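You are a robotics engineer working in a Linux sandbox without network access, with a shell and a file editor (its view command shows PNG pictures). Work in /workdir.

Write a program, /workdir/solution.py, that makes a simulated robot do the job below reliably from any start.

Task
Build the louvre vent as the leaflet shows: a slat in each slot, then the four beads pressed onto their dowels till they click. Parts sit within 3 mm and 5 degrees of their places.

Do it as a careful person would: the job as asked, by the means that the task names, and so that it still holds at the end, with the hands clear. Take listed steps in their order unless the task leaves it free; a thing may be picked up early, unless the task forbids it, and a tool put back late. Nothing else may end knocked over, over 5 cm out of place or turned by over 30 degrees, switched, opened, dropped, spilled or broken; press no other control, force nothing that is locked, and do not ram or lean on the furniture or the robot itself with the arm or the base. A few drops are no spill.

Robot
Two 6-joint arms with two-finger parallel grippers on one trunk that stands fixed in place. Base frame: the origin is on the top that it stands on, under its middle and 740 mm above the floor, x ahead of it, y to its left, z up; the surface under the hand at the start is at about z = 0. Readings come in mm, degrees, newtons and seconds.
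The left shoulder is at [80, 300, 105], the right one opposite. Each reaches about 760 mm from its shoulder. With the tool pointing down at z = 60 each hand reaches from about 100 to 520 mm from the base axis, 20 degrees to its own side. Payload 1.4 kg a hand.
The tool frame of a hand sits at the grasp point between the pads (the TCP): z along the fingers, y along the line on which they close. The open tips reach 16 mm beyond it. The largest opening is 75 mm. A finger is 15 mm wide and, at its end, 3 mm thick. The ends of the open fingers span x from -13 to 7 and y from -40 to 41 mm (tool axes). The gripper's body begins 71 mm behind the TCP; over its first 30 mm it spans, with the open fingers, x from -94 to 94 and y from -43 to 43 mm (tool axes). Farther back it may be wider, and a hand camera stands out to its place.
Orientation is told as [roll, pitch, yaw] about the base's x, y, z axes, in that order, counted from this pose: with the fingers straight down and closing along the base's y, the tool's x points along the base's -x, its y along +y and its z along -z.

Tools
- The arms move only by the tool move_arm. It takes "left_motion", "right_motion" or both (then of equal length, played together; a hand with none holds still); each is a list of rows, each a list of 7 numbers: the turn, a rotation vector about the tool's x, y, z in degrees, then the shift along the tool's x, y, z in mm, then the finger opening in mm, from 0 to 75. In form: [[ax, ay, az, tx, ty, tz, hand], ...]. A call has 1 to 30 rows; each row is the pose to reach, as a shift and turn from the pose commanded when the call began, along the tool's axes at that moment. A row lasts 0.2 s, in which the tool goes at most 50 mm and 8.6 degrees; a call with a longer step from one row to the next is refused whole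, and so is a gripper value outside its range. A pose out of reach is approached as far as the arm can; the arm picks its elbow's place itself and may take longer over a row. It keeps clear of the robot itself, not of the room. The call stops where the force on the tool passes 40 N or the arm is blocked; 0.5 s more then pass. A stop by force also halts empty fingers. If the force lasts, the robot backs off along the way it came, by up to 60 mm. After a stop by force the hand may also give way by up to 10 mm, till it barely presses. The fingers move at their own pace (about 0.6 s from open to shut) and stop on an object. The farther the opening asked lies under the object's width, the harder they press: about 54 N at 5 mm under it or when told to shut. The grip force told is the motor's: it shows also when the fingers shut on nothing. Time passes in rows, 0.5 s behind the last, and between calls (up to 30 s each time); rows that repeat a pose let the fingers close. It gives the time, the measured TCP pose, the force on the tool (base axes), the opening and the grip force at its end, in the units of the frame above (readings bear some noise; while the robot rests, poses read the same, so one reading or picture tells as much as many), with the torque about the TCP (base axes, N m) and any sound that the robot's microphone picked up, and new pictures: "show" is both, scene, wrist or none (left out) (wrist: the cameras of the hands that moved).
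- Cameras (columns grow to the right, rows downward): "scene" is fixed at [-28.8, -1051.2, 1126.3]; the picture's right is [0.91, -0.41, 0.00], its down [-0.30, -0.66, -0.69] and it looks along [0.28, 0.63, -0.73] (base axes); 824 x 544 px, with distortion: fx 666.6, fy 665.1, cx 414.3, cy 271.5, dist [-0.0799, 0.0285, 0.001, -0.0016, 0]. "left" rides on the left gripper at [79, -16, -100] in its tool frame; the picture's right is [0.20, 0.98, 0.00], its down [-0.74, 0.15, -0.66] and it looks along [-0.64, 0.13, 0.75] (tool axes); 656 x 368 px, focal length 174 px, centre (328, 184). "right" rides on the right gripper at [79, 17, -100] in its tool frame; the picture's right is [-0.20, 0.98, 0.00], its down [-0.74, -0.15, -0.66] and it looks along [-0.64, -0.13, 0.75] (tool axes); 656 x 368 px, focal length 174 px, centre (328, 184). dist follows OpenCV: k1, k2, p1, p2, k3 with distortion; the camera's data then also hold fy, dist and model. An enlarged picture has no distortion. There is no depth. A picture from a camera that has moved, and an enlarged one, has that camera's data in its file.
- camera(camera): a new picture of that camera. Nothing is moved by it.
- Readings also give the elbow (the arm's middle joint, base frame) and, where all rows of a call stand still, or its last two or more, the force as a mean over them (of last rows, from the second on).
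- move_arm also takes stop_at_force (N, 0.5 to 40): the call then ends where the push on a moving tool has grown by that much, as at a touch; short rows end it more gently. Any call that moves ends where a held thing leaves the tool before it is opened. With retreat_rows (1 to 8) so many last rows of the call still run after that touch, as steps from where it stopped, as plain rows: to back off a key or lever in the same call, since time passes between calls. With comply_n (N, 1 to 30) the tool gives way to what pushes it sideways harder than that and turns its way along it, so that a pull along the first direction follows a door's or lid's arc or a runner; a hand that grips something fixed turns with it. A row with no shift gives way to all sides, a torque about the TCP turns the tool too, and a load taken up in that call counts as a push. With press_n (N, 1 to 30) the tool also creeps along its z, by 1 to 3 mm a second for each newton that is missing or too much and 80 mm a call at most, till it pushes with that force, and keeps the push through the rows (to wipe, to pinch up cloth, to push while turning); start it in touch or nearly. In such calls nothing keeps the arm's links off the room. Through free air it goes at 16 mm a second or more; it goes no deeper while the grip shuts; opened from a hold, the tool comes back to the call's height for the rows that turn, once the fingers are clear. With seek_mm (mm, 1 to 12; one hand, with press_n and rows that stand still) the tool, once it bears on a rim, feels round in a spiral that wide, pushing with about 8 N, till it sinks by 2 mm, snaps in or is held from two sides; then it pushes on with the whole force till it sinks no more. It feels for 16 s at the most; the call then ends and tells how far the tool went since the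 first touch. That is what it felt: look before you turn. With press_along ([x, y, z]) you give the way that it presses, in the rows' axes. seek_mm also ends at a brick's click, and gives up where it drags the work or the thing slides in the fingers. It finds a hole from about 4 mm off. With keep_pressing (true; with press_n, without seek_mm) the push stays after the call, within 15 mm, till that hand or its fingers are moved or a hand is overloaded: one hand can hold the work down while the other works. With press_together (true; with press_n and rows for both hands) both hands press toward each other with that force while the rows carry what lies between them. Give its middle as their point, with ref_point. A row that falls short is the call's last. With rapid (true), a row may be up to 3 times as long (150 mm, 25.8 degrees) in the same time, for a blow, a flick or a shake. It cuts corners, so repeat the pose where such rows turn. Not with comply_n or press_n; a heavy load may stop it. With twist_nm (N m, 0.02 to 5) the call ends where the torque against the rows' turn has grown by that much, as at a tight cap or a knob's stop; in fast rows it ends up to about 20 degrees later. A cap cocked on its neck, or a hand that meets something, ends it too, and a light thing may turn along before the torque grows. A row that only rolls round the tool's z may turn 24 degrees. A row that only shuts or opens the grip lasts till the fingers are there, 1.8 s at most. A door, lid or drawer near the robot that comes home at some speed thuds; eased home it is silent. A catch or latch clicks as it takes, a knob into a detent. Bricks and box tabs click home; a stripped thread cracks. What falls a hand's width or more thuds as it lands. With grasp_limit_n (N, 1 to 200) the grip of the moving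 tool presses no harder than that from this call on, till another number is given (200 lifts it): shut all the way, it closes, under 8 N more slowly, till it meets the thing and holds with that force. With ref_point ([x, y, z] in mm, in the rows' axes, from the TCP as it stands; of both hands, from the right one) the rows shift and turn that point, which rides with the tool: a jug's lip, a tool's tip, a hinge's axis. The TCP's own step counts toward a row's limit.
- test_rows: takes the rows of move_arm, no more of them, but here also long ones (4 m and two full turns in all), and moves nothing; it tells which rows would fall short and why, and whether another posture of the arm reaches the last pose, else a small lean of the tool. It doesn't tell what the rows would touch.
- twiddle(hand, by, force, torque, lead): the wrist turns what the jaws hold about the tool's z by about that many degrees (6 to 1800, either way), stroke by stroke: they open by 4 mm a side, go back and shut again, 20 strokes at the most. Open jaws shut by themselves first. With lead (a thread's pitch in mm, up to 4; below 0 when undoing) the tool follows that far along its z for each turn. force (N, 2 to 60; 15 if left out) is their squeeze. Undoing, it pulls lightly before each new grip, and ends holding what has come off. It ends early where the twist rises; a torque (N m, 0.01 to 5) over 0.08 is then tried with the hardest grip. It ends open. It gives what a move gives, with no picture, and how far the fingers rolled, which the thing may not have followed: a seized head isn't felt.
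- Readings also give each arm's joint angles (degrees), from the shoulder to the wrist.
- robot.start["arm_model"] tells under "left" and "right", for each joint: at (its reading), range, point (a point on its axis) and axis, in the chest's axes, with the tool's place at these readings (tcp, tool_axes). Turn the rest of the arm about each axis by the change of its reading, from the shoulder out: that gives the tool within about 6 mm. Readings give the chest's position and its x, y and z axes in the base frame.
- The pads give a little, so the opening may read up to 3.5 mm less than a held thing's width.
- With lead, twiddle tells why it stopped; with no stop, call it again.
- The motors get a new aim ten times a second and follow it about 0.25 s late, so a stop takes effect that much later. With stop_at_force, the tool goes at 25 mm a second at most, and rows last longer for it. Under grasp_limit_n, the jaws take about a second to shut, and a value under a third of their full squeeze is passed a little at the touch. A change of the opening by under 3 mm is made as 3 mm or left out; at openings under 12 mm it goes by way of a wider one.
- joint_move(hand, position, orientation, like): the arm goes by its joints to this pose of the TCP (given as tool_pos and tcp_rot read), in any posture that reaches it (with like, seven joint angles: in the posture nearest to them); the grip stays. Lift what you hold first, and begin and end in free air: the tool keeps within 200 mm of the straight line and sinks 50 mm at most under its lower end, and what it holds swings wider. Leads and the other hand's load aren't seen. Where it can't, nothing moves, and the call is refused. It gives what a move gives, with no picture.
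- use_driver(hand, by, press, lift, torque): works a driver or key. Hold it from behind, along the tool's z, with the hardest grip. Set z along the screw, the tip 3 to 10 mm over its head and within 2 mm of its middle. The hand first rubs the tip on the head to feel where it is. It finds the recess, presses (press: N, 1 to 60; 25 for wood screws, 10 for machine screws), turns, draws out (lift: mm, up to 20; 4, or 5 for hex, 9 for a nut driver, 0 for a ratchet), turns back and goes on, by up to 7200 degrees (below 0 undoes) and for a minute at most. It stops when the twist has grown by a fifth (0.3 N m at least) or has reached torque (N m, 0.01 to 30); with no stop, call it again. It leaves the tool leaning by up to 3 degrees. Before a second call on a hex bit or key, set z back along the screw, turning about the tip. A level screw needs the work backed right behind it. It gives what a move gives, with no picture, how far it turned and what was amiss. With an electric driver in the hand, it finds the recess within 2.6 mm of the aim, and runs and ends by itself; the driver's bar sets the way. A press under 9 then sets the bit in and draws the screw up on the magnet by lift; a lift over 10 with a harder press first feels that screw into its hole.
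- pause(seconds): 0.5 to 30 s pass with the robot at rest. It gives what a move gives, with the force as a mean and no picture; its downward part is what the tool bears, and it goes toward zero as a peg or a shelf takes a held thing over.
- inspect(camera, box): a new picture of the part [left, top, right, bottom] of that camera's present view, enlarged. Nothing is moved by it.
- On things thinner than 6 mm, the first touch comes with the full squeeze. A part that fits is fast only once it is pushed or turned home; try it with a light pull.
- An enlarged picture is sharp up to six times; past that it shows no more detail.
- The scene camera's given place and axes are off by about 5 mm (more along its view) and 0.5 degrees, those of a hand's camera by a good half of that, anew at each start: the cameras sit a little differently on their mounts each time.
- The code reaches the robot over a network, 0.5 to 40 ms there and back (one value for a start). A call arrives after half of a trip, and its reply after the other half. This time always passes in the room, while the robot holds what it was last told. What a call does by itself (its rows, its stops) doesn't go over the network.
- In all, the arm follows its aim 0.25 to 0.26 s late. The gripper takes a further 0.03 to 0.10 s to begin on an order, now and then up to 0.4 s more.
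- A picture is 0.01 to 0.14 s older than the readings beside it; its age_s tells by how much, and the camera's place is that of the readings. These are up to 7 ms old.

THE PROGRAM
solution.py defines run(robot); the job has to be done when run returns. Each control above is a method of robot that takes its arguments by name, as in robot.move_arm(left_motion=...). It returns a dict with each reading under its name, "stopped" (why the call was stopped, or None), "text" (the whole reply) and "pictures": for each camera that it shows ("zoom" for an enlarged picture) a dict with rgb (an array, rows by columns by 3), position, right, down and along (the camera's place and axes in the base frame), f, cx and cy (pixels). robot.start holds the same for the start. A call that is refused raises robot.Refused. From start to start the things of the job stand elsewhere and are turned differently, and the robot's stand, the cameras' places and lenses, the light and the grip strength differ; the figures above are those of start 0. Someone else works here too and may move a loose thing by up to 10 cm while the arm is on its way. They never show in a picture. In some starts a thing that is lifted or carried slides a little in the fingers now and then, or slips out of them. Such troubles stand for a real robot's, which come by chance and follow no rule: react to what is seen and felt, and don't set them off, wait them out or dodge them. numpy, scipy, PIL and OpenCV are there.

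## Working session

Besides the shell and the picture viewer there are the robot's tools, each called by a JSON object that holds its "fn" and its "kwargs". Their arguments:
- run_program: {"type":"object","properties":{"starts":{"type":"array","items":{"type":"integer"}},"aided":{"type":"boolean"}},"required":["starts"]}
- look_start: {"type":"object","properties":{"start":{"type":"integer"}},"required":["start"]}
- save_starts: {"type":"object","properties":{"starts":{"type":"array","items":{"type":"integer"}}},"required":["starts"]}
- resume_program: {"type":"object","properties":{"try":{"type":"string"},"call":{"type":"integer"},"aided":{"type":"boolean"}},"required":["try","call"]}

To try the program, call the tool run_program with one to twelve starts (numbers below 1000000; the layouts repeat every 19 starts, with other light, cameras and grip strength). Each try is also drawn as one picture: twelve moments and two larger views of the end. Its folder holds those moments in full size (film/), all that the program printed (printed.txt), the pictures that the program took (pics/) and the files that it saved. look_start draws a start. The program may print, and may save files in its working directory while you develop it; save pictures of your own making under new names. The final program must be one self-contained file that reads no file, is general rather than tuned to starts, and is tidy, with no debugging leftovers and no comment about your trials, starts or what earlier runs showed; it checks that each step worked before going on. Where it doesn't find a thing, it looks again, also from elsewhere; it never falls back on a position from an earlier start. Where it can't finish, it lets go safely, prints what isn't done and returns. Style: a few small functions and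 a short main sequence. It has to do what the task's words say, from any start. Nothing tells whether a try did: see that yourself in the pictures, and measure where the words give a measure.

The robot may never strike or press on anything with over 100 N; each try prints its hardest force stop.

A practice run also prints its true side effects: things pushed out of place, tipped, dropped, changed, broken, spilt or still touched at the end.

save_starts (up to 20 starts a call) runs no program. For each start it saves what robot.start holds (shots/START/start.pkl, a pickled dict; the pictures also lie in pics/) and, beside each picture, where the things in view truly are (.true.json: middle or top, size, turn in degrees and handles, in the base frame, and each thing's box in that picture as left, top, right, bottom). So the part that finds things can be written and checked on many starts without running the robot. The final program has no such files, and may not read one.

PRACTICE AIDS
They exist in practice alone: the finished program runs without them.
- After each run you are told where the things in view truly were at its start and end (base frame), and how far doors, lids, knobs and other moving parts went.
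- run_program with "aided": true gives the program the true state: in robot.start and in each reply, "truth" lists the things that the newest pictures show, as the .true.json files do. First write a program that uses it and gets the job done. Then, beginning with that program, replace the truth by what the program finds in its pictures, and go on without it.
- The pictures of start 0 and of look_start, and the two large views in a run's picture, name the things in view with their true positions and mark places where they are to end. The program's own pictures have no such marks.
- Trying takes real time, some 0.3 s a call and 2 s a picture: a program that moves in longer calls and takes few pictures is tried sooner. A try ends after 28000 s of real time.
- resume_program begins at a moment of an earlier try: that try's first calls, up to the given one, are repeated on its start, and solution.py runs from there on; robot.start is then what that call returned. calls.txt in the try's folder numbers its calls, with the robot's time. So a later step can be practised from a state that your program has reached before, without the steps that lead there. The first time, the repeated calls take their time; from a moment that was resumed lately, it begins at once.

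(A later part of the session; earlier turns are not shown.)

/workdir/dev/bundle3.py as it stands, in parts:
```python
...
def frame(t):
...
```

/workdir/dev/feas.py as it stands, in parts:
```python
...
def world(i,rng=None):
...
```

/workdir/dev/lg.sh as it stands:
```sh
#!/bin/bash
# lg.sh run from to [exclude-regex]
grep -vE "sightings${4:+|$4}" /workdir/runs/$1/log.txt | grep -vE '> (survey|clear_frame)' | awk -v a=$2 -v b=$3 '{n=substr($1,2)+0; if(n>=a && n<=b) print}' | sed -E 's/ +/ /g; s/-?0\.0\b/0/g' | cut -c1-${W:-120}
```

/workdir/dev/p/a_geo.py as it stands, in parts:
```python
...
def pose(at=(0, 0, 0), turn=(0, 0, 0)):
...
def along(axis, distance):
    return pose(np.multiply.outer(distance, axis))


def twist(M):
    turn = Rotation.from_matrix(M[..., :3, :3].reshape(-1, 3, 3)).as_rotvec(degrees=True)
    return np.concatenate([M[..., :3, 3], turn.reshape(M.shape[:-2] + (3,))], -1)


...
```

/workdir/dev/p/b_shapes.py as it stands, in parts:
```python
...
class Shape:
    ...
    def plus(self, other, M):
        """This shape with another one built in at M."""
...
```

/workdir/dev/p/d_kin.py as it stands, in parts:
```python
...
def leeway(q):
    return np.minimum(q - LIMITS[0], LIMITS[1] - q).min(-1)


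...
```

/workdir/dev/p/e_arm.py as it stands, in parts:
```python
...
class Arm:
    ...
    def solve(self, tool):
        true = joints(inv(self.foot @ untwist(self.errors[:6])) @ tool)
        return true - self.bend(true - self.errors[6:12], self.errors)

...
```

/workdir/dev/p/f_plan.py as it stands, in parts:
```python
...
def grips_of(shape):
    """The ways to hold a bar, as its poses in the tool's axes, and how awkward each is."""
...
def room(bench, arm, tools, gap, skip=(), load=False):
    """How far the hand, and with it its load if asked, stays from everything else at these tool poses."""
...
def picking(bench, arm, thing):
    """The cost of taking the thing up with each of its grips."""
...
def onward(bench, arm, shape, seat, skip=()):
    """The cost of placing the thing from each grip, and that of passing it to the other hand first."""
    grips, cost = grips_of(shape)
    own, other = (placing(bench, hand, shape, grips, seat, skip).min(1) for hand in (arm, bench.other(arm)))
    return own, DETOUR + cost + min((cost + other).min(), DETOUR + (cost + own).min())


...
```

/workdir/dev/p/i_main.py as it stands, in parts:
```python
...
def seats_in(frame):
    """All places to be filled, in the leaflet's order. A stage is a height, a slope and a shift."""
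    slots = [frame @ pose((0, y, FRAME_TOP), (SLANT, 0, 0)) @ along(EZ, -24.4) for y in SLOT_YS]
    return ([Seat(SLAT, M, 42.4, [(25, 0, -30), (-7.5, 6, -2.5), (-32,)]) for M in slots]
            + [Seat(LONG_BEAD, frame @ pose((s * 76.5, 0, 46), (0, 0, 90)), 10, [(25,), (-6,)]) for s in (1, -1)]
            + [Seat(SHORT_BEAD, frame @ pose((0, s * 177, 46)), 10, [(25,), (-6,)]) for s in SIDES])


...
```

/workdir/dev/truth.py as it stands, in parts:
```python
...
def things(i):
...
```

```bash
cd /workdir/runs; ls 022_start24 | head; grep -n "FOUND" 022_start24/log.txt | head -20; tail -30 022_start24/log.txt | cut -c1-200
```

```text
calls.txt
film
film.png
log.txt
ov
pics
printed.txt
solution.py
66:c77  FOUND [('leaflet', [575, -253, 0]), ('frame', [340, -248, 0]), ('holder', [314, 144, -15]), ('holder', [211, -579, 28]), ('long bead', [540, -246, -90]), ('long bead', [481, -147, 87]), ('short bead', [513, -566, -17]), ('short bead', [552, 174, -45])] []
c525   > clear_frame t1008
c525   > take seat long bead@[264, -249, 46] t1008
c525    !! TROUBLE plan_pick no long bead can be reached
c525   PRINT Trying again: no long bead can be reached
c525   > survey t1009
c525   > clear_frame t1009
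c525   > take seat long bead@[264, -249, 46] t1009
c525    !! TROUBLE plan_pick no long bead can be reached
c525   PRINT Trying again: no long bead can be reached
c525   > survey t1009
c525   > clear_frame t1009
c525   > take seat long bead@[264, -249, 46] t1009
c525    !! TROUBLE plan_pick no long bead can be reached
c525   PRINT Trying again: no long bead can be reached
c525   > survey t1010
c525   > clear_frame t1010
c525   > take seat long bead@[264, -249, 46] t1010
c525    !! TROUBLE plan_pick no long bead can be reached
c525   PRINT Trying again: no long bead can be reached
c525   > survey t1010
c525   > clear_frame t1010
c525   > take seat long bead@[264, -249, 46] t1010
c525    !! TROUBLE plan_pick no long bead can be reached
c525   PRINT Trying again: no long bead can be reached
c525   > survey t1010
c525   > clear_frame t1010
c525   > take seat long bead@[264, -249, 46] t1010
c525    !! TROUBLE plan_pick no long bead can be reached
c525  PRINT Stopped, as no long bead can be reached. Not done: long bead 2, short bead 1, short bead 2
c525  > wind_up t1011
```

```bash
cd /workdir/dev; W=140 ./lg.sh 022_start24 470 526 'misfit|see_load' | head -70; python3 -c "
import truth; print(truth.things(5))"; cat truth.py
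```

```text
c485 > drive_home right slat@[339, -115, 28] seat slat@[339, -110, 20] 0 t949
c487 L283 p123 see frame 0.94 -0.2 0.7 0.2 0 0 0.1
c487 L284 p123 see slat 0.85 0 0.4 -1.0 2.1 0.2 0
c487 > fill seat long bead@[417, -248, 46] t953
c487 > take seat long bead@[417, -248, 46] t953
c487 = plan_pick right long bead@[481, -147, 6] long bead@[481, -147, 6] [-44, 0, 5, 179, 0, 16]
c489 L285 p124 see long bead 0.94 -0.4 0.6 1.5 -0.2 -0.1 0
c489 = plan_pick right long bead@[480, -148, 6] long bead@[480, -148, 6] [-44, 0, 5, 179, 0, 16]
c491 L286 p125 see long bead 0.95 0.8 -0.3 0.3 -0.1 0 0
c497 > offer right seat long bead@[417, -248, 46] t966
c499 L289 p127 see frame 0.91 0.3 1.2 0.1 0.2 0 -0.1
c499 > peg_on right seat long bead@[417, -248, 46] t970
c501 L291 p128 see frame 0.91 0.7 0.4 0.1 0.1 -0.1 0
c503 L293 p129 see frame 0.91 0 0.4 -0.2 0 0 0
c514 L295 p130 see frame 0.91 0.2 0.1 -0.3 0 0.1 0
c516 > drive_home right long bead@[417, -247, 50] seat long bead@[417, -248, 46] 0 t993
c518 L296 p131 see frame 0.89 -0.1 -0.8 -0.5 0 0 -0.1
c518 L297 p131 see long bead 0.92 0 -0.2 -0.6 -0.1 -0.1 0.1
c518 > press [417, -248, 53, 0, 0, 90] 1 25 t998
c520 L298 p132 see frame 0.84 -0.1 -0.4 0 0 0 0.1
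c522 STOP stopped in row 13 (right hand): the force on the tool changed by as much as was asked; the commanded pose now 
c522 TXT heard: snap
c525 L299 p133 see frame 0.84 0 -0.2 0 0 0 0
c525 L300 p133 see long bead 0.90 0 0 -1.7 -0.7 0 0.1
c525 > fill seat long bead@[264, -249, 46] t1008
c525 > take seat long bead@[264, -249, 46] t1008
c525 !! TROUBLE plan_pick no long bead can be reached
c525 PRINT Trying again: no long bead can be reached
c525 > take seat long bead@[264, -249, 46] t1008
c525 !! TROUBLE plan_pick no long bead can be reached
c525 PRINT Trying again: no long bead can be reached
c525 > take seat long bead@[264, -249, 46] t1009
c525 !! TROUBLE plan_pick no long bead can be reached
c525 PRINT Trying again: no long bead can be reached
c525 > take seat long bead@[264, -249, 46] t1009
c525 !! TROUBLE plan_pick no long bead can be reached
c525 PRINT Trying again: no long bead can be reached
c525 > take seat long bead@[264, -249, 46] t1010
c525 !! TROUBLE plan_pick no long bead can be reached
c525 PRINT Trying again: no long bead can be reached
c525 > take seat long bead@[264, -249, 46] t1010
c525 !! TROUBLE plan_pick no long bead can be reached
c525 PRINT Trying again: no long bead can be reached
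c525 > take seat long bead@[264, -249, 46] t1010
c525 !! TROUBLE plan_pick no long bead can be reached
c525 PRINT Stopped, as no long bead can be reached. Not done: long bead 2, short bead 1, short bead 2
c525 > wind_up t1011
{'louvre slat': [(335.0, 222.0, -16.0), (323.0, 182.0, -16.0), (312.0, 141.0, -16.0), (300.0, 101.0, -16.0), (289.0, 61.0, -16.0), (177.0, -521.0, 27.0), (196.0, -558.0, 27.0), (215.0, -595.0, 27.0), (234.0, -633.0, 27.0)], 'long bead': [(475.0, -151.0, -94.0), (533.0, -250.0, -90.0)], 'short bead': [(550.0, 173.0, -47.0), (505.0, -569.0, 162.0)], 'holder5': [(312.0, 141.0, -16.0)], 'leaflet': [(np.float64(569.0146212649864), np.float64(-258.32456898202076), -1.0)], 'holder4': [(205.0, -577.0, 27.0)], 'frame': [(335, -250, 0)]}
import json,numpy as np
FR={0:(330,-150),1:(235,-150),2:(285,0),3:(340,150),4:(285,-100),5:(335,-250),6:(335,250),7:(335,-50),8:(335,-50),9:(335,-50),10:(325,-50),11:(335,-100),12:(285,-200),13:(285,-100),14:(335,-50),15:(335,-70),16:(285,-50),17:(325,-50),18:(285,-100)}
def things(i):
    th={}
    for c in ['scene','left','right']:
        for t in json.load(open(f'/workdir/shots/{i%19}/pics/000_{c}.true.json'))['things']: th[(t['name'],tuple(t['centre']))]=t
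    out={}
    for t in th.values():
        n=t['name']; x,y,z=t['centre']; yaw=t['yaw']+(0 if n=='long bead' else 90)
        if n=='slat holder': n='holder%d'%(5 if t['size'][0]>180 else 4)
        if n=='leaflet': x-=96*np.cos(np.radians(yaw)); y-=96*np.sin(np.radians(yaw))
        out.setdefault(n,[]).append((x,y,yaw))
    out['frame']=[(*FR[i%19],0)]
    out.setdefault('leaflet',[(FR[i%19][0]+236,FR[i%19][1],0)])
    return out
```

View /workdir/runs/022_start24/film.png

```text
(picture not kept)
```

```bash
cd /workdir/dev; cat > t15.py <<'E'
from feas import *
rng=np.random.default_rng(0)
for k in range(16):
    b=world(5,rng)
    b.frame.pose=pose((340,-248,0)); b.fixed[1].pose=pose((575,-253,0))
    lb=[t for t in b.loose if t.shape is LONG_BEAD]
    b.loose.remove(lb[0]); t=lb[1]; t.pose=pose((540,-246,6),(0,0,-90))
    for a in b.arms: a.errors[:2]=(5,2)
    seats=seats_in(b.frame.pose)
    for s in seats[:10]: b.frame.shape=b.frame.shape.plus(s.shape,inv(b.frame.pose)@s.pose)
    a=b.arms[1]; c=picking(b,a,t); own,oth=onward(b,a,LONG_BEAD,seats[10],[t])
    G=grips_of(LONG_BEAD)[0]; i=c.argmin()
    tool=t.pose@inv(G[i]); st=np.stack([tool,along(EZ,25)@tool,tool@along(EZ,-HOVER)])
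    print(a.errors[6:18].round(1),np.isfinite(c).sum(),c.min().round(1),own.min().round(1),oth.min().round(1),twist(G[i]).round(),leeway(a.solve(st)),a.solve(st)[2].round(),room(b,a,tool[None],33,[b.arms[0]]))
E
python3 t15.py
```

```text
[-4.2 -0.4 -2.2 -1.3 -1.  -0.6  1.2  3.1 -0.4  4.1 -2.   1.1] 15 2.8 0.5 7.7 [-44.   0.   5.   0. 170.   0.] [16.36 10.98  4.95] [ 6. 52. 50. 83. -9. 92.] [4.5]
[-1.2 -0.2  1.4  2.7 -2.3  2.7  4.   2.3  0.8 -0.9  4.4  5.9] 30 1.9 0.5 7.7 [-44.   0.   5.   0. 170.   0.] [20.34 14.96  8.93] [ 3. 52. 46. 79. -8. 89.] [4.5]
[-0.8 -2.1  3.1 -0.9  0.6 -0.5  4.8  4.   1.9 -6.6  0.2  2.1] 17 2.6 0.5 7.7 [-44.   0.   5.   0. 170.   0.] [16.77 11.39  5.35] [  2.  55.  45.  83. -11.  92.] [4.5]
[-2.3  1.1  1.   2.3 -1.4  3.  -0.9  4.7 -1.3 -2.2  0.7  3.1] 29 2.0 0.5 7.7 [-44.   0.   5.   0. 170.   0.] [20.   14.62  8.59] [ 4. 52. 46. 79. -9. 89.] [4.5]
[-4.1  0.7 -1.   0.2 -0.1  0.4  2.1 -2.3  4.3  2.2  2.5  3.5] 24 2.4 0.5 7.7 [-44.   0.   5.   0. 170.   0.] [17.84 12.46  6.43] [  6.  49.  49.  82. -10.  91.] [4.5]
[ 0.6  2.4 -0.   1.9  2.5  2.1 -7.1  3.7  1.   1.3  1.1  1.1] 27 2.0 0.5 7.7 [-44.   0.   5.   0. 170.   0.] [19.5  14.12  8.09] [  1.  50.  48.  80. -12.  90.] [4.5]
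[ 0.5 -0.2 -2.1 -4.3  0.9 -0.5 -1.6 -0.7  5.4 -0.1  0.3 -4.5] 8 3.6 0.5 7.7 [-60.   0.  -8.   0. 160.   0.] [16.44 11.36  5.48] [ -1.  50.  55.  83. -21.  90.] [3.31]
[-0.4 -1.9  1.1 -0.4 -0.8  0.9 -1.4  4.2  1.1 -1.4 -5.8 -3.9] 19 2.5 0.5 7.7 [-44.   0.   5.   0. 170.   0.] [17.28 11.9   5.87] [ 2. 54. 47. 82. -9. 91.] [4.5]
[ 1.5 -0.9  0.3 -2.3 -0.8  2.5  0.4  6.9 -2.4  1.7 -0.6  1.7] 14 3.1 0.5 7.7 [-44.   0.   5.   0. 170.   0.] [15.33  9.95  3.92] [ 0. 55. 46. 84. -9. 89.] [4.5]
[-0.8 -1.8 -1.3 -2.7  2.2  2.9 -3.8 -3.5 -5.3 -2.9 -9.3 -3.4] 12 3.2 0.5 7.6 [-44.   0.   5.   0. 170.   0.] [14.95  9.57  3.54] [  3.  51.  47.  84. -13.  89.] [4.5]
[ 1.9 -1.7  1.4  1.5 -1.2  0.3 -2.5  7.  -2.1 -1.4 -3.2 -1. ] 26 2.1 0.5 7.7 [-44.   0.   5.   0. 170.   0.] [19.19 13.81  7.77] [-0. 56. 45. 80. -9. 91.] [4.5]
[ 0.1 -1.3 -2.3  2.6  0.8 -0.7 -0.7 -1.6 -8.8  0.3 -3.2 -3. ] 29 1.9 0.5 7.7 [-44.   0.   5.   0. 170.   0.] [20.2  14.82  8.79] [  2.  51.  47.  79. -11.  92.] [4.5]
[ 2.2  1.1  1.  -6.8  0.5 -0.  -0.4 -1.9  0.2  1.2 -0.8 -1.4] 4 4.4 0.6 7.7 [-60.   0.  -8.   0. 160.   0.] [13.98  8.9   3.02] [ -3.  48.  51.  85. -21.  90.] [3.31]
[ 1.7 -0.2  0.8 -0.7  0.1 -0.5  0.9 -4.5  1.9 -0.7  1.1 -1. ] 19 2.6 0.5 7.7 [-44.   0.   5.   0. 170.   0.] [16.97 11.59  5.56] [ -0.  49.  47.  82. -10.  92.] [4.5]
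[ 3.   1.1 -2.8  3.6 -0.7 -1.6  4.4 -0.1 -1.1  0.7  2.5  3. ] 32 1.8 0.5 7.7 [-44.   0.   5.   0. 170.   0.] [21.29 15.91  9.87] [-1. 49. 50. 78. -9. 93.] [4.5]
[ 1.3  2.5 -2.  -1.1  1.7  1.3  0.7  3.5 -3.3 -4.4 -2.6  0.4] 17 2.7 0.5 7.7 [-44.   0.   5.   0. 170.   0.] [16.56 11.18  5.14] [  0.  50.  49.  83. -12.  90.] [4.5]
```

```bash
cd /workdir/dev; W=150 ./lg.sh 022_start33 385 465 | head -80
```

```text
c385 L411 p103 see slat 0.87 3.9 1.2 -0.5 -1.4 0.3 1.0
c387 L412 p104 see slat 0.88 0.3 -0.5 -0.1 0.1 0 -0.1
c396 L413 p105 see_load slat 0.84 -1.1 0.2 0.1 0 -0.2 0.1
c396 > offer right seat slat@[336, 13, 20] t903
c399 L414 p106 see_load slat 0.79 0 0.2 -0.1 0.1 -0.1 -0.1
c399 L415 p106 see_load slat 0.79 0 0.2 0 0.1 -0.5 -0.1
c399 L416 p106 see frame 0.94 0.2 1.0 0.3 0.2 -0.1 0.1
c399 = misfit [[0.1,0.1],[-0.5,-1.0],[-0.1,0]]
c399 > slot_in right seat slat@[336, 13, 20] t914
c401 L417 p107 see frame 0.89 -0.3 1.4 1.1 0.2 -0.1 0.1
c401 = misfit [[0.2,0.2],[-1.7,-1.7],[0,-0.6]]
c403 L418 p108 see frame 0.93 0.3 -0.5 -0.6 0 0 -0.1
c403 = misfit [[0.1,0.1],[0,0.4],[0.5,0.8]]
c405 L419 p109 see frame 0.92 -0.1 0.2 -0.1 0 0 0
c405 = misfit [[0.6,0.6],[0,0.3],[0.4,0.8]]
c416 = misfit [[-3.9,-3.9],[1.3,2.0],[4.4,2.9]]
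c420 STOP stopped in row 3 (right hand): the force on the tool changed by as much as was asked; the commanded pose now l
c420 = misfit [[4.3,4.3],[1.4,1.0],[8.8,9.8]]
c424 !! TROUBLE offer the slat didn't go in
c424 PRINT Trying again: the slat didn't go in
c424 > offer right seat slat@[336, 13, 20] t940
c426 L420 p110 see_load slat 0.26 1.7 0.1 0 0.1 0 0
c426 L421 p110 see_load slat 0.71 0.7 0.3 3.8 0.6 -13.9 -0.1
c426 L422 p110 see_load slat 0.76 0.8 0.2 -2.2 0.3 -9.7 0
c426 L423 p110 see frame 0.94 0.6 0.4 0.8 0.2 -0.2 0
c426 = misfit [[6.3,3.0],[0,-0.5],[-10.2,17.3]]
c426 > slot_in right seat slat@[336, 13, 20] t944
c428 L424 p111 see frame 0.92 -1.3 0.3 0 0.1 0.2 0.1
c428 = misfit [[1.6,1.6],[-0.6,-0.5],[-3.3,-2.7]]
c430 L425 p112 see frame 0.90 0.3 0.1 -0.2 0.1 0 0
c430 = misfit [[0.6,0.6],[0.9,0.8],[-3.2,-2.3]]
c432 L426 p113 see frame 0.90 0.6 -0.9 -0.2 -0.1 -0.1 0
c432 = misfit [[0.2,0.2],[0.3,0],[-1.3,-0.7]]
c443 STOP stopped in row 6 (right hand): the force on the tool changed by as much as was asked; the commanded pose now l
c443 = misfit [[-2.0,-2.0],[1.8,0.4],[16.6,15.4]]
c444 !! TROUBLE offer the slat didn't go in
c444 PRINT Trying again: the slat didn't go in
c444 > offer right seat slat@[336, 13, 20] t964
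c446 L427 p114 see_load slat 0.72 0.1 -0.1 0 -0.3 0 0
c446 L428 p114 see_load slat 0.74 0.4 -0.2 0.5 -0.3 -1.7 0.1
c446 L429 p114 see_load slat 0.78 0.8 -0.1 2.6 -0.3 -3.8 0.2
c446 L430 p114 see frame 0.92 0 -0.1 0.4 0.1 0.1 -0.2
c446 = misfit [[-0.1,-0.1],[-0.4,0],[-0.6,-0.5]]
c446 > slot_in right seat slat@[336, 13, 20] t967
c448 L431 p115 see frame 0.90 -0.3 0.7 1.0 0.2 -0.1 0.2
c448 = misfit [[-0.2,-0.2],[-1.8,-2.0],[-1.4,-1.8]]
c450 L432 p116 see frame 0.89 -0.1 0.1 -0.6 0.1 0.1 0
c450 = misfit [[-1.5,-1.5],[0.5,0.8],[0.1,0.2]]
c452 L433 p117 see frame 0.93 0.7 -1.0 -0.2 -0.2 -0.1 -0.1
c452 = misfit [[-0.6,-0.6],[0.6,0.3],[-0.2,-0.1]]
c463 STOP stopped in row 6 (right hand): the force on the tool changed by as much as was asked; the commanded pose now l
c463 = misfit [[-1.9,-1.9],[1.6,0.7],[14.5,14.0]]
c464 !! TROUBLE offer the slat didn't go in
c464 PRINT Trying again: the slat didn't go in
c464 > offer right seat slat@[336, 13, 20] t987
```

```bash
cd /workdir/dev; K=1.25 python3 show.py 022_start33 414+416 419 422+423 426 429+430 433; W=150 ./lg.sh 022_start33 465 560 | grep -v "L4" | head -60
```

```text
c466 = misfit [[-0.7,-0.7],[0.5,0.8],[-0.7,-0.7]]
c466 > slot_in right seat slat@[336, 13, 20] t991
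c468 = misfit [[-1.0,-1.1],[-3.8,-4.0],[-1.6,-0.6]]
c470 = misfit [[-2.2,-2.2],[-0.9,-0.9],[1.9,2.2]]
c472 = misfit [[0.6,0.6],[0.9,1.8],[1.3,2.2]]
c474 = misfit [[0.5,0.5],[0.6,0.6],[-0.6,0.5]]
c485 = misfit [[-2.8,-2.8],[1.5,0.5],[7.1,7.0]]
c489 = misfit [[-1.6,-1.6],[1.6,1.3],[5.1,5.2]]
c493 !! TROUBLE offer the slat didn't go in
c493 PRINT Trying again: the slat didn't go in
c493 > offer right seat slat@[336, 13, 20] t1022
c495 = misfit [[0.3,0.3],[0.1,0.6],[-0.6,-1.0]]
c495 > slot_in right seat slat@[336, 13, 20] t1026
c497 = misfit [[-0.8,-0.8],[-3.4,-3.1],[-1.3,-0.4]]
c499 = misfit [[-0.4,-0.4],[-3.5,-3.9],[0.6,1.3]]
c501 = misfit [[-2.6,-2.6],[1.0,2.7],[-0.4,0.4]]
c503 = misfit [[-1.6,-1.6],[-0.1,0.8],[0.2,0.8]]
c514 = misfit [[-2.6,-2.6],[1.7,1.0],[4.4,4.3]]
c518 = misfit [[-2.3,-2.3],[0.9,0.7],[4.6,4.2]]
c522 !! TROUBLE offer the slat didn't go in
c522 PRINT Trying again: the slat didn't go in
c522 > hand_over right seat slat@[336, 13, 20] t1056
c522 = plan_meeting [360, -50, 210, 0, -127, 127] [-14, 0, 24, 0, 10, 0]
c540 > hand_over left seat slat@[336, 13, 20] t1102
c540 = plan_meeting [360, -50, 150, 0, -127, 127] [1, 0, 21, -179, 0, 16]
c557 > offer right seat slat@[336, 13, 20] t1135
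c560 = misfit [[-0.8,-0.8],[-0.9,-0.9],[-0.3,-1.1]]
c560 > slot_in right seat slat@[336, 13, 20] t1143
```

View /workdir/v/a.png

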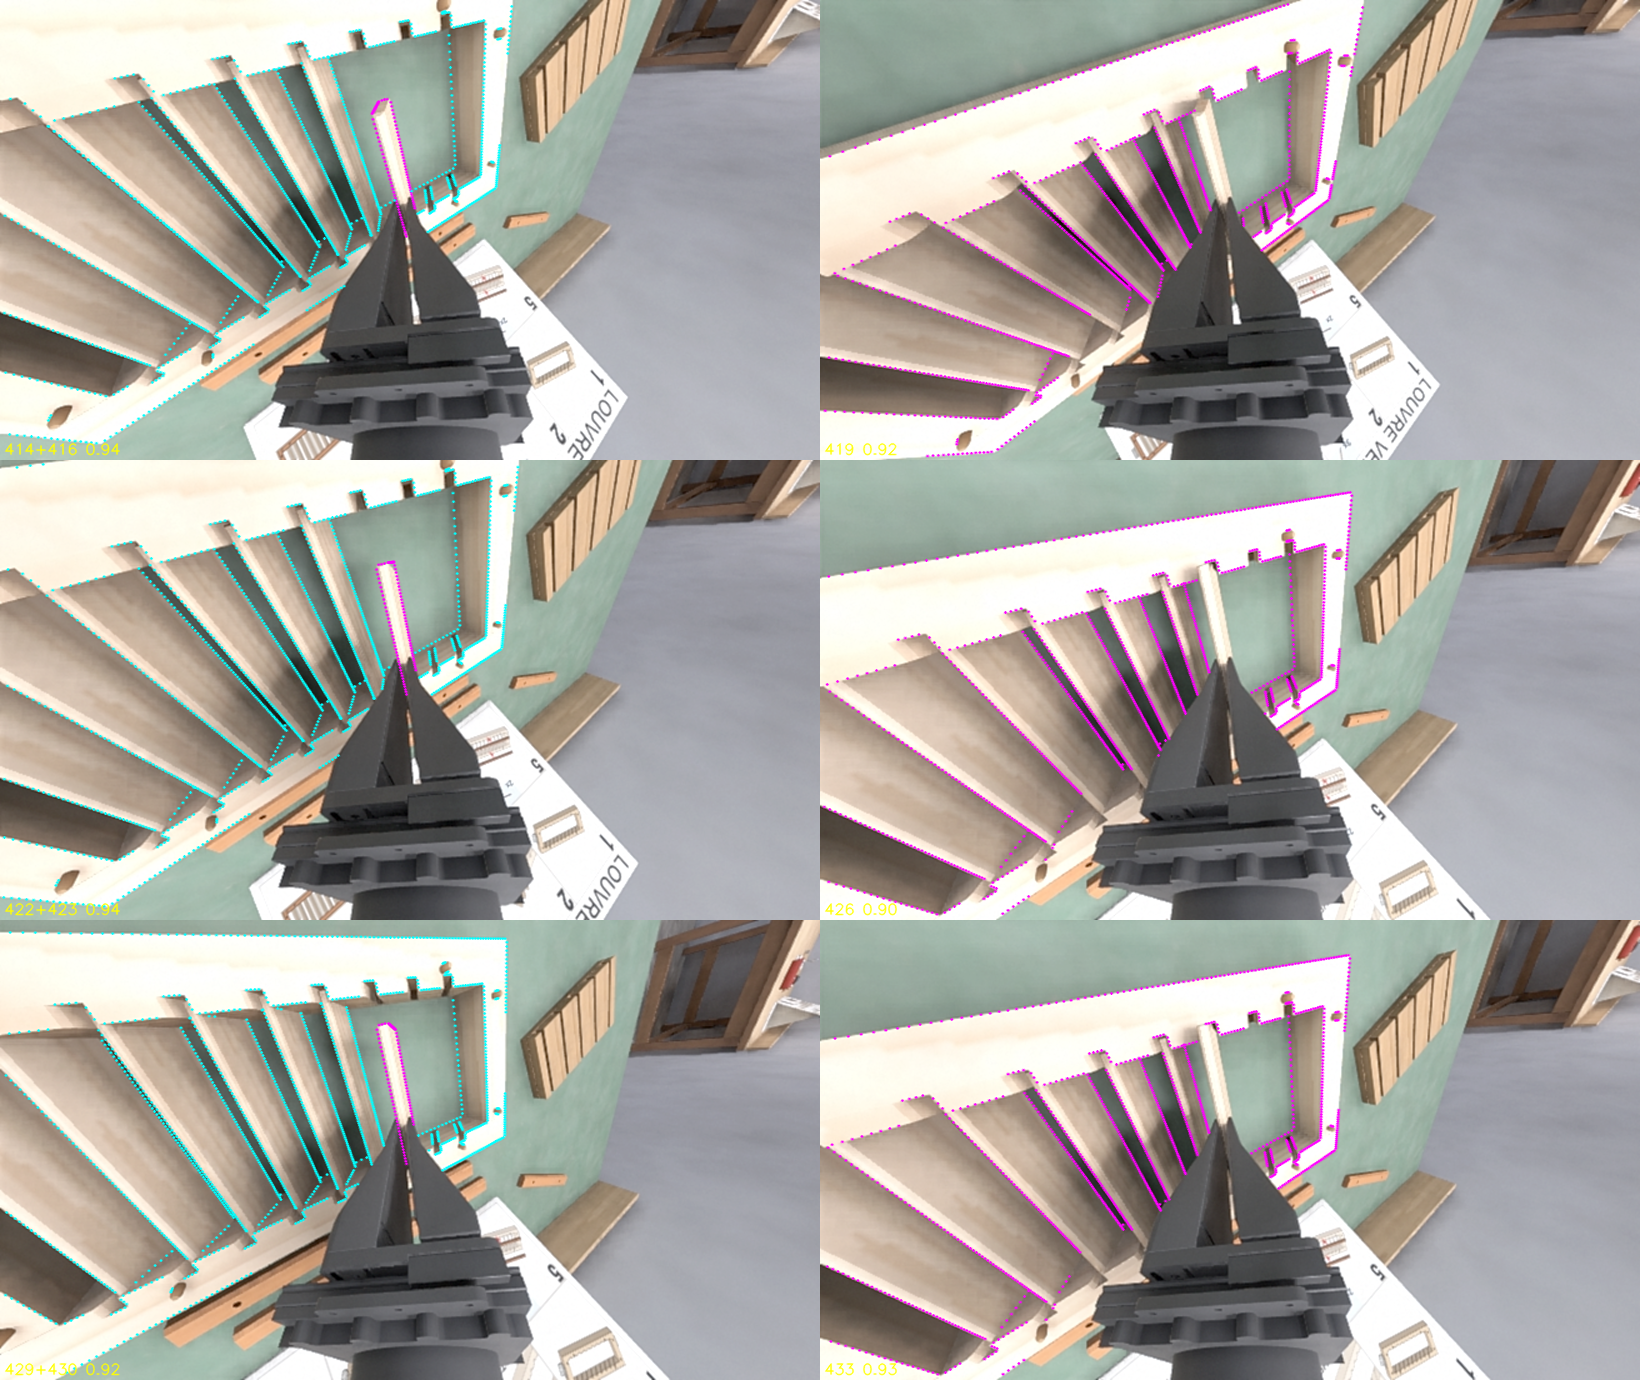

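```bash
cd /workdir/dev; K=3.2 C="(270,50,370,190)" python3 show.py 022_start33 p105 p106 p107 p108 p109 p110 p111 p113 p114 p117; sed -n 399,425p ../runs/022_start33/calls.txt | cut -c1-150
```

```text
399 858.4 s inspect
400 861.4 s move_arm
401 861.5 s inspect
402 862.9 s move_arm
403 862.9 s inspect
404 863.8 s move_arm
405 863.8 s inspect
406 864.8 s move_arm
407 865.6 s move_arm
408 866.4 s move_arm
409 867.4 s move_arm
410 868.3 s move_arm
411 869.7 s move_arm
412 870.6 s move_arm
413 871.5 s move_arm
414 872.6 s move_arm
415 873.5 s move_arm
416 875.4 s move_arm
417 878.0 s move_arm
418 878.9 s move_arm
419 880.3 s move_arm
420 881.9 s move_arm
421 884.1 s move_arm
422 885.0 s move_arm
423 886.7 s move_arm
424 889.5 s move_arm
425 891.7 s move_arm
```

View /workdir/v/a.png

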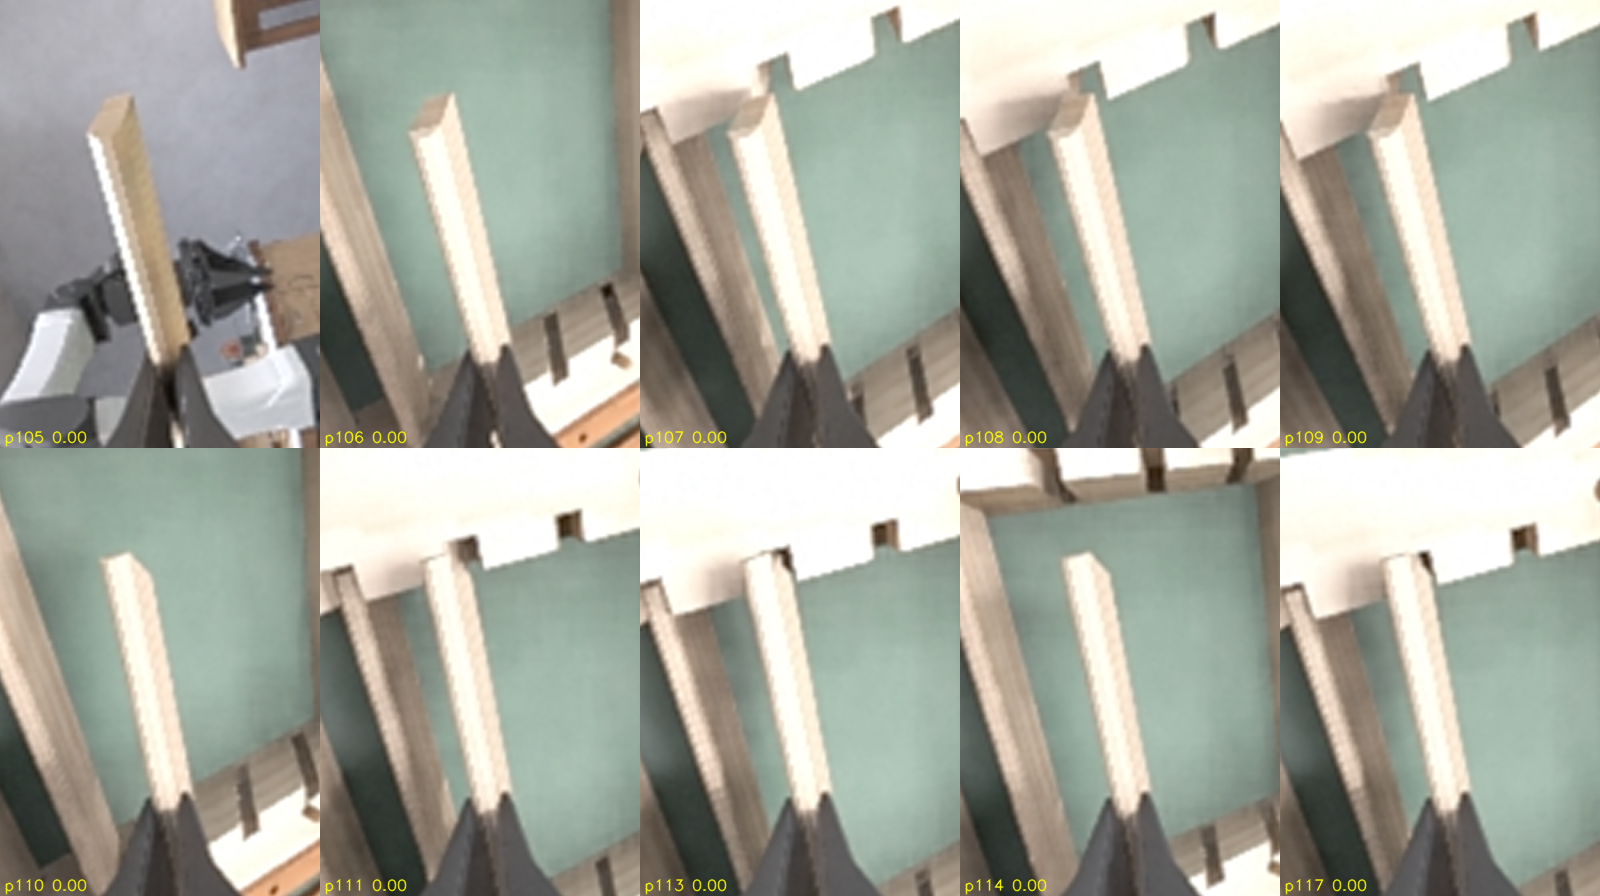

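```bash
cd /workdir/dev; W=150 ./lg.sh 022_start33 370 560 | grep -E "see_load|plan_|see slat"; K=3.2 C="(270,50,370,190)" python3 show.py 022_start33 413 414 421 422 427 429 434 p121 p122 p123 p127 p128 p129 p130 p131
```

```text
c371 = plan_pick left holder@[335, 332, 0] slat@[302, 409, 28] [1, 0, 21, 0, -170, 0]
c379 L409 p101 see_load slat 0.90 -0.6 0 -0.1 -0.1 0 0.1
c379 = plan_meeting [300, 0, 210, -90, 0, 0] [-15, 0, 21, 0, 0, 0]
c382 L410 p102 see_load slat 0.88 0.1 0 0 0 -0.1 0.1
c385 L411 p103 see slat 0.87 3.9 1.2 -0.5 -1.4 0.3 1.0
c387 L412 p104 see slat 0.88 0.3 -0.5 -0.1 0.1 0 -0.1
c396 L413 p105 see_load slat 0.84 -1.1 0.2 0.1 0 -0.2 0.1
c399 L414 p106 see_load slat 0.79 0 0.2 -0.1 0.1 -0.1 -0.1
c399 L415 p106 see_load slat 0.79 0 0.2 0 0.1 -0.5 -0.1
c426 L420 p110 see_load slat 0.26 1.7 0.1 0 0.1 0 0
c426 L421 p110 see_load slat 0.71 0.7 0.3 3.8 0.6 -13.9 -0.1
c426 L422 p110 see_load slat 0.76 0.8 0.2 -2.2 0.3 -9.7 0
c446 L427 p114 see_load slat 0.72 0.1 -0.1 0 -0.3 0 0
c446 L428 p114 see_load slat 0.74 0.4 -0.2 0.5 -0.3 -1.7 0.1
c446 L429 p114 see_load slat 0.78 0.8 -0.1 2.6 -0.3 -3.8 0.2
c466 L434 p118 see_load slat 0.75 -0.1 -0.1 0.1 -0.1 0 0
c466 L435 p118 see_load slat 0.76 0 -0.1 0.3 0 -0.9 0
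c495 L441 p123 see_load slat 0.72 1.1 -0.2 -0.1 0 0.1 0.1
c495 L442 p123 see_load slat 0.72 0.4 -0.1 -0.9 0 2.9 0
c495 L443 p123 see_load slat 0.77 1.6 0 3.7 0 -1.4 0
c522 = plan_meeting [360, -50, 210, 0, -127, 127] [-14, 0, 24, 0, 10, 0]
c525 L449 p128 see_load slat 0.80 -0.8 -0.2 0.3 0 0.1 0.1
c525 L450 p128 see_load slat 0.80 -1.1 -0.1 -0.2 -0.1 1.6 0
c528 L451 p129 see slat 0.89 8.8 -0.8 0.3 0.5 -0.5 0.9
c530 L452 p130 see slat 0.86 0.4 0 0.3 0 -0.3 0
c540 L453 p131 see_load slat 0.83 -1.0 -0.3 0 0.1 -0.1 -0.2
c540 = plan_meeting [360, -50, 150, 0, -127, 127] [1, 0, 21, -179, 0, 16]
c542 L454 p132 see_load slat 0.71 0.3 0 0.1 0 0 0
c542 L455 p132 see_load slat 0.74 0.4 0 0.3 0 0.9 0
c542 L456 p132 see_load slat 0.75 0.2 0 1.0 0 1.3 0
c545 L457 p133 see slat 0.82 0.4 1.6 -0.2 -1.7 -0.8 -0.5
c547 L458 p134 see slat 0.90 -0.9 -0.4 0.7 0.3 -0.5 0
c557 L459 p135 see_load slat 0.87 -1.0 -0.1 0.2 -0.2 0 0
c560 L460 p136 see_load slat 0.84 0.1 0.1 0.1 0.2 0.2 0
```

View /workdir/v/a.png

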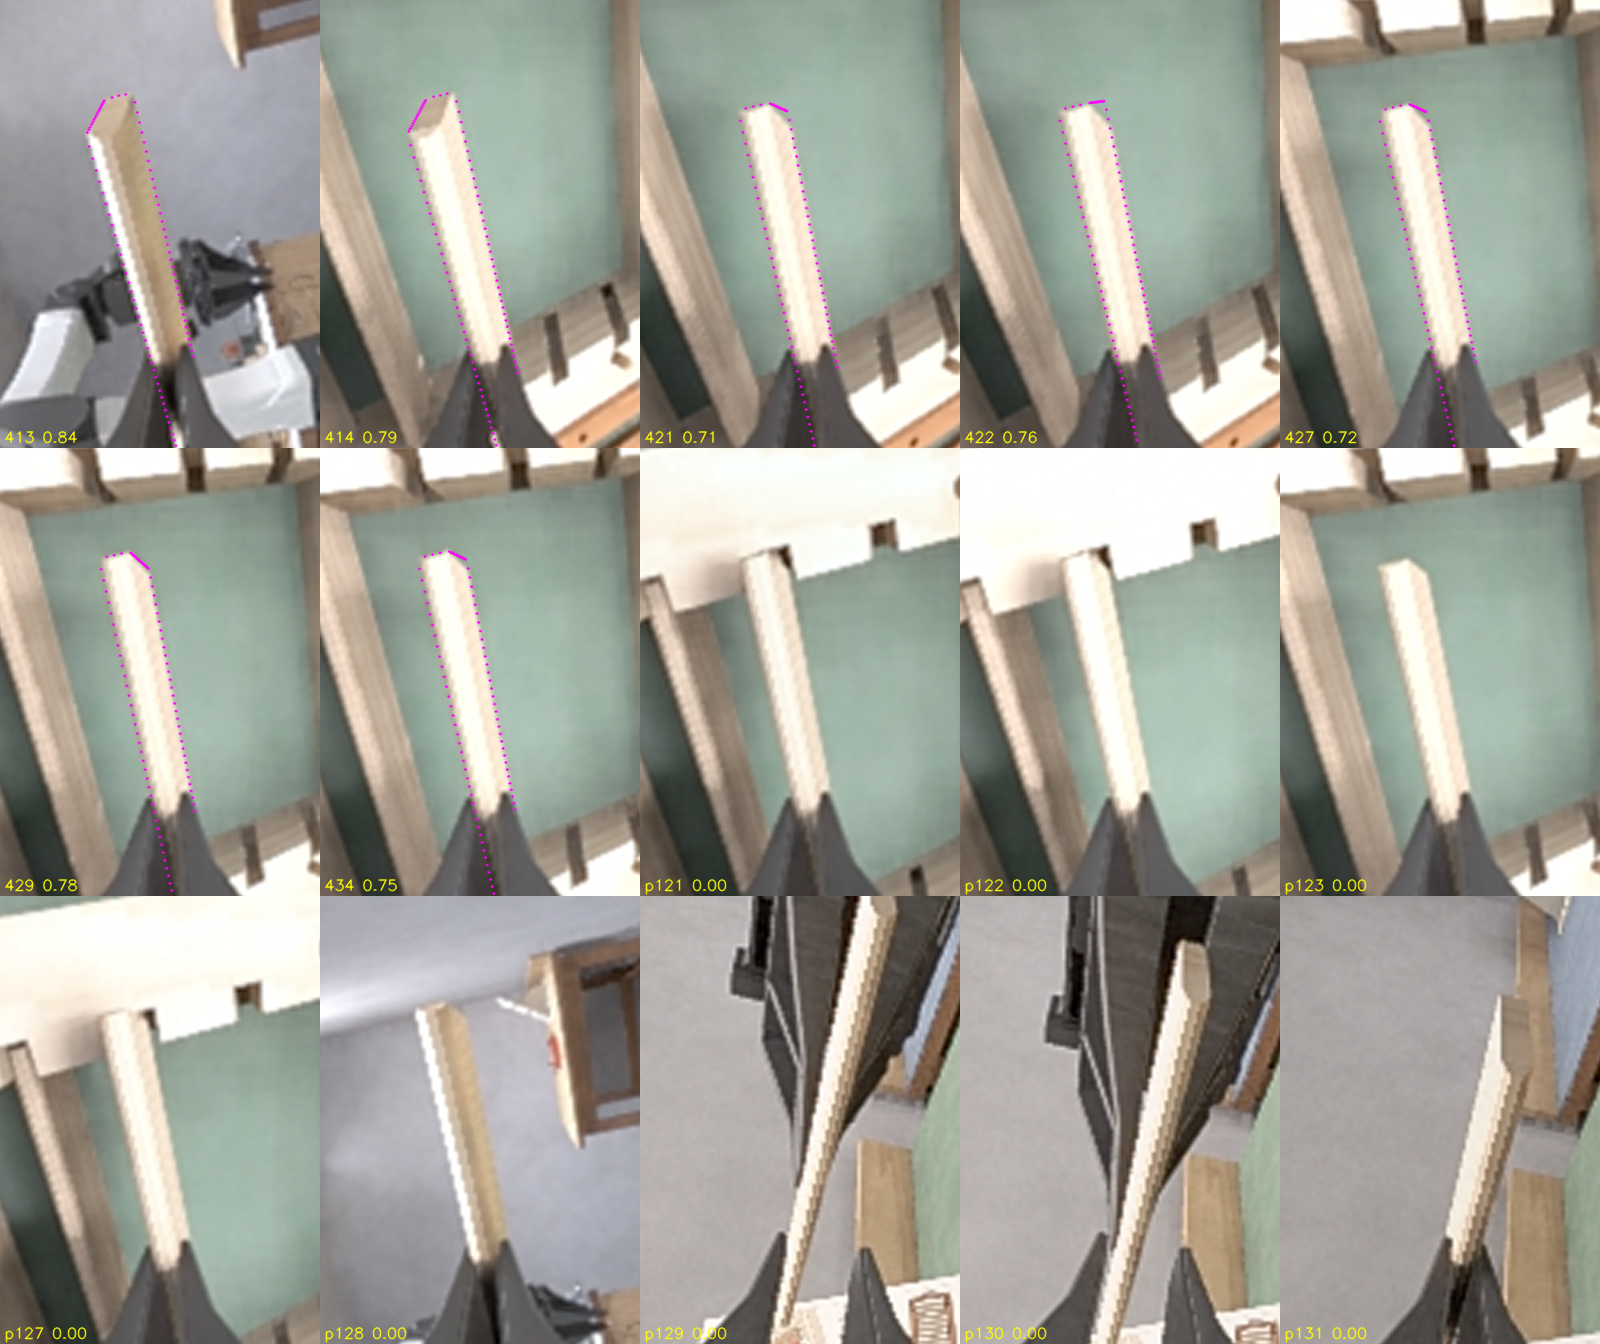

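```bash
cd /workdir/dev; W=130 ./lg.sh 022_start30 645 695 'see frame'; echo; W=130 ./lg.sh 022_start36 690 735 'see frame'; echo;  W=150 ./lg.sh 022_start34 545 565
```

```text
c645 L758 p164 see long bead 0.72 -0.1 -0.7 -2.9 -0.1 -0.1 -0.1
c645 = misfit [[-0.1,-0.1],[-0.5,-0.9],[-1.1,-0.7]]
c645 > fill seat short bead@[310, -280, 46] t1315
c645 > take seat short bead@[310, -280, 46] t1315
c645 = plan_pick right short bead@[387, -446, 6] short bead@[387, -446, 6] [-1, 0, 13, -179, 0, 16]
c647 L759 p165 see short bead 0.90 2.1 -0.9 0.8 -0.1 -0.1 -0.3
c647 = plan_pick right short bead@[388, -445, 6] short bead@[388, -445, 6] [-1, 0, 13, -179, 0, 16]
c649 L760 p166 see short bead 0.87 0.1 0.4 0 0 -0.1 0
c655 L761 p167 see_load short bead 0.87 0.8 0 -0.2 -0.1 -0.2 0.2
c655 > offer right seat short bead@[310, -280, 46] t1328
c657 L762 p168 see_load short bead 0.74 0.3 0.1 -0.2 0.1 0.1 0.1
c657 L763 p168 see_load short bead 0.71 0.3 0.1 -0.2 0.1 0.3 0
c657 L764 p168 see_load short bead 0.74 0.4 0 -0.9 0.1 -0.2 0
c657 = misfit [[0.4,0.4],[0.1,0.5],[-0.4,-0.8]]
c657 > peg_on right seat short bead@[310, -280, 46] t1334
c659 L766 p169 see_load short bead 0.81 0.3 -0.1 -0.3 -0.1 -0.3 0
c659 = misfit [[0,0],[-1.1,-1.5],[-0.4,0]]
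c661 L768 p170 see_load short bead 0.83 -0.3 0 -0.2 0 -0.2 0.1
c661 = misfit [[-0.8,-0.8],[0.2,0],[0,0.1]]
c671 F right [ 0.6 0.9 19.2]
c672 L770 p171 see_load short bead 0.79 0 -0.1 0.2 0 0.2 0.1
c672 L771 p171 see_load short bead 0.77 -0.1 -0.1 0.3 0 0.3 0.1
c672 = misfit [[-1.2,-1.2],[0.3,1.0],[5.5,4.7]]
c673 !! TROUBLE offer the short bead didn't go in
c673 PRINT Trying again: the short bead didn't go in
c673 > offer right seat short bead@[310, -280, 46] t1352
c675 L773 p172 see_load short bead 0.68 0 0.1 -0.1 0.1 0.2 -0.1
c675 L774 p172 see_load short bead 0.69 0 0.1 0 0 0.3 -0.2
c675 L775 p172 see_load short bead 0.69 0 0.1 -0.1 0 0.3 -0.2
c675 = misfit [[-0.3,-0.3],[-0.3,-1.0],[-0.8,-1.8]]
c675 > peg_on right seat short bead@[310, -280, 46] t1355
c677 L777 p173 see_load short bead 0.87 -0.1 -0.1 -0.1 -0.1 -0.3 0.1
c677 = misfit [[0.8,0.8],[-0.8,-0.8],[-0.4,0.2]]
c679 L779 p174 see_load short bead 0.80 0.1 0.1 0 0.1 0 0
c679 = misfit [[-0.6,-0.6],[0.8,0.5],[0.5,-0.6]]
c681 L781 p175 see_load short bead 0.89 -0.2 -0.1 -0.1 0 -0.1 0
c681 = misfit [[0.1,0.1],[-0.2,-0.2],[-0.9,-0.3]]
c692 L783 p176 see_load short bead 0.76 0 0.1 0 0.1 0 -0.1
c692 L784 p176 see_load short bead 0.75 0 0.1 0 0 0.1 -0.1
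c692 = misfit [[0.1,0.1],[0.4,0.1],[1.0,0.6]]
c694 > drive_home right short bead@[310, -279, 51] seat short bead@[310, -280, 46] 2 t1376

c696 L646 p177 see_load short bead 0.87 -1.2 -0.1 -0.4 0.1 -0.1 0.1
c696 > offer left seat short bead@[307, 121, 46] t1396
c698 L647 p178 see_load short bead 0.60 0.1 -0.2 0 0 -0.1 0
c698 L648 p178 see_load short bead 0.59 0.1 -0.2 0.1 -0.1 0 0
c698 L649 p178 see_load short bead 0.58 -0.2 -0.2 0.4 -0.1 0.1 0
c698 = misfit [[-1.2,-1.2],[0.1,0.5],[0.7,0.1]]
c698 > peg_on left seat short bead@[307, 121, 46] t1402
c700 L651 p179 see_load short bead 0.72 0 0.1 0 -0.1 -0.1 -0.2
c700 L652 p179 see_load short bead 0.73 0 0.1 0 -0.1 -0.1 -0.2
c700 L653 p179 see_load short bead 0.71 0 0.1 0 -0.1 -0.1 -0.2
c700 = misfit [[-0.3,-0.3],[0,-1.0],[0.3,0.2]]
c704 L655 p180 see_load short bead 0.68 0 -0.1 0 -0.1 0.1 0
c704 L656 p180 see_load short bead 0.67 -0.1 -0.1 0.1 0 0.2 0
c704 L657 p180 see_load short bead 0.68 0 -0.1 0 0 0.1 0
c704 = misfit [[-2.1,-2.1],[-0.4,-0.7],[0.6,0.1]]
c706 L659 p181 see_load short bead 0.80 0.1 0.1 0 0 0 0
c706 = misfit [[-0.4,-0.4],[1.5,1.8],[-0.2,-0.6]]
c708 L661 p182 see_load short bead 0.76 0 0 0 0.1 -0.1 0
c708 L662 p182 see_load short bead 0.76 0 0 0 0 -0.2 0
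c708 = misfit [[0.1,0.1],[1.2,1.1],[0.1,0.7]]
c710 L664 p183 see_load short bead 0.72 -0.1 -0.2 0.2 -0.1 0.1 0
c710 L665 p183 see_load short bead 0.71 -0.1 -0.2 0.2 -0.1 0.2 0
c710 L666 p183 see_load short bead 0.72 -0.1 -0.2 0.3 -0.1 0.2 0
c710 = misfit [[-0.5,-0.5],[-1.7,-2.0],[1.7,1.1]]
c712 L668 p184 see_load short bead 0.76 0 0.1 -0.1 0 -0.1 0
c712 L669 p184 see_load short bead 0.76 0.1 0.1 0 0 -0.1 0
c712 = misfit [[0.2,0.2],[1.3,1.5],[1.0,1.4]]
c713 !! TROUBLE offer the short bead didn't go in
c713 PRINT Trying again: the short bead didn't go in
c713 > offer left seat short bead@[307, 121, 46] t1429
c715 L671 p185 see_load short bead 0.62 0 -0.1 0.1 0 0 0.1
c715 L672 p185 see_load short bead 0.61 0 -0.1 0.1 0 0 0.1
c715 L673 p185 see_load short bead 0.60 0 -0.2 0.2 0 0 0.1
c715 = misfit [[-0.3,-0.3],[-0.8,-0.4],[-0.1,-0.3]]
c715 > peg_on left seat short bead@[307, 121, 46] t1432
c717 L675 p186 see_load short bead 0.67 0 0.2 -0.1 0 0 -0.1
c717 L676 p186 see_load short bead 0.67 0 0.2 -0.1 0 0 -0.1
c717 L677 p186 see_load short bead 0.71 0.1 0.2 -0.4 0 -0.1 -0.1
c717 = misfit [[-1.9,-1.9],[0.9,0.2],[-0.4,-1.2]]
c719 L679 p187 see_load short bead 0.83 0.1 0.1 -0.3 0 -0.1 -0.1
c719 = misfit [[-0.6,-0.6],[0.8,0.6],[-0.7,-0.9]]
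c721 L681 p188 see_load short bead 0.70 -0.1 -0.2 0.2 0 0.1 0
c721 L682 p188 see_load short bead 0.71 -0.1 -0.2 0.2 0 0.2 0.1
c721 L683 p188 see_load short bead 0.70 -0.2 -0.2 0.4 0 0.2 0.1
c721 = misfit [[-0.2,-0.2],[-1.6,-1.4],[0.6,0.5]]
c723 L685 p189 see_load short bead 0.81 0.2 0.1 -0.3 0 -0.3 -0.1
c723 = misfit [[0,-0.1],[0.4,0.4],[-1.7,-0.9]]
c734 L687 p190 see_load short bead 0.62 0 0.1 0.1 0 0 0.1
c734 L688 p190 see_load short bead 0.58 -0.1 0.1 0.1 0 0.1 0.1
c734 L689 p190 see_load short bead 0.54 -0.3 0 0.5 0.1 0.3 0.1
c734 = misfit [[0.3,0.3],[0,-0.3],[0.2,0]]

c546 STOP stopped in row 16 (right hand): the force on the tool changed by as much as was asked; the commanded pose now 
c546 TXT heard: snap
c549 L620 p136 see frame 0.86 1.3 -0.4 0.2 0.1 -0.1 -0.3
c549 L621 p136 see long bead 0.89 -0.1 -0.3 -2.1 -0.6 -0.1 0
c549 = misfit [[-0.1,-0.1],[-0.4,-0.3],[-0.3,0.2]]
c549 > fill seat long bead@[259, -67, 46] t1162
c549 > take seat long bead@[259, -67, 46] t1162
c549 = plan_pick right long bead@[535, -15, 6] long bead@[535, -15, 6] [-39, 0, 38, -174, 0, 47]
c552 L622 p137 see long bead 0.93 1.3 0.9 1.1 0.2 0.1 0.4
c552 = plan_pick right long bead@[536, -17, 6] long bead@[536, -17, 6] [-39, 0, 38, -174, 0, 47]
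c554 L623 p138 see long bead 0.94 -0.3 -0.4 -1.0 -0.1 0.1 0.1
c557 !! TROUBLE take the right hand doesn't get there
c557 PRINT Trying again: the right hand doesn't get there
c557 > take seat long bead@[259, -67, 46] t1174
c557 = plan_pick right long bead@[536, -17, 6] long bead@[536, -17, 6] [-50, 0, 58, -169, 0, 62]
c559 L624 p139 see long bead 0.92 -0.1 -1.6 2.2 0.1 -0.1 0
c559 = plan_pick right long bead@[535, -17, 6] long bead@[535, -17, 6] [-39, 0, 38, -174, 0, 47]
c562 L625 p140 see long bead 0.94 0 0.8 -1.7 0 0 0
```

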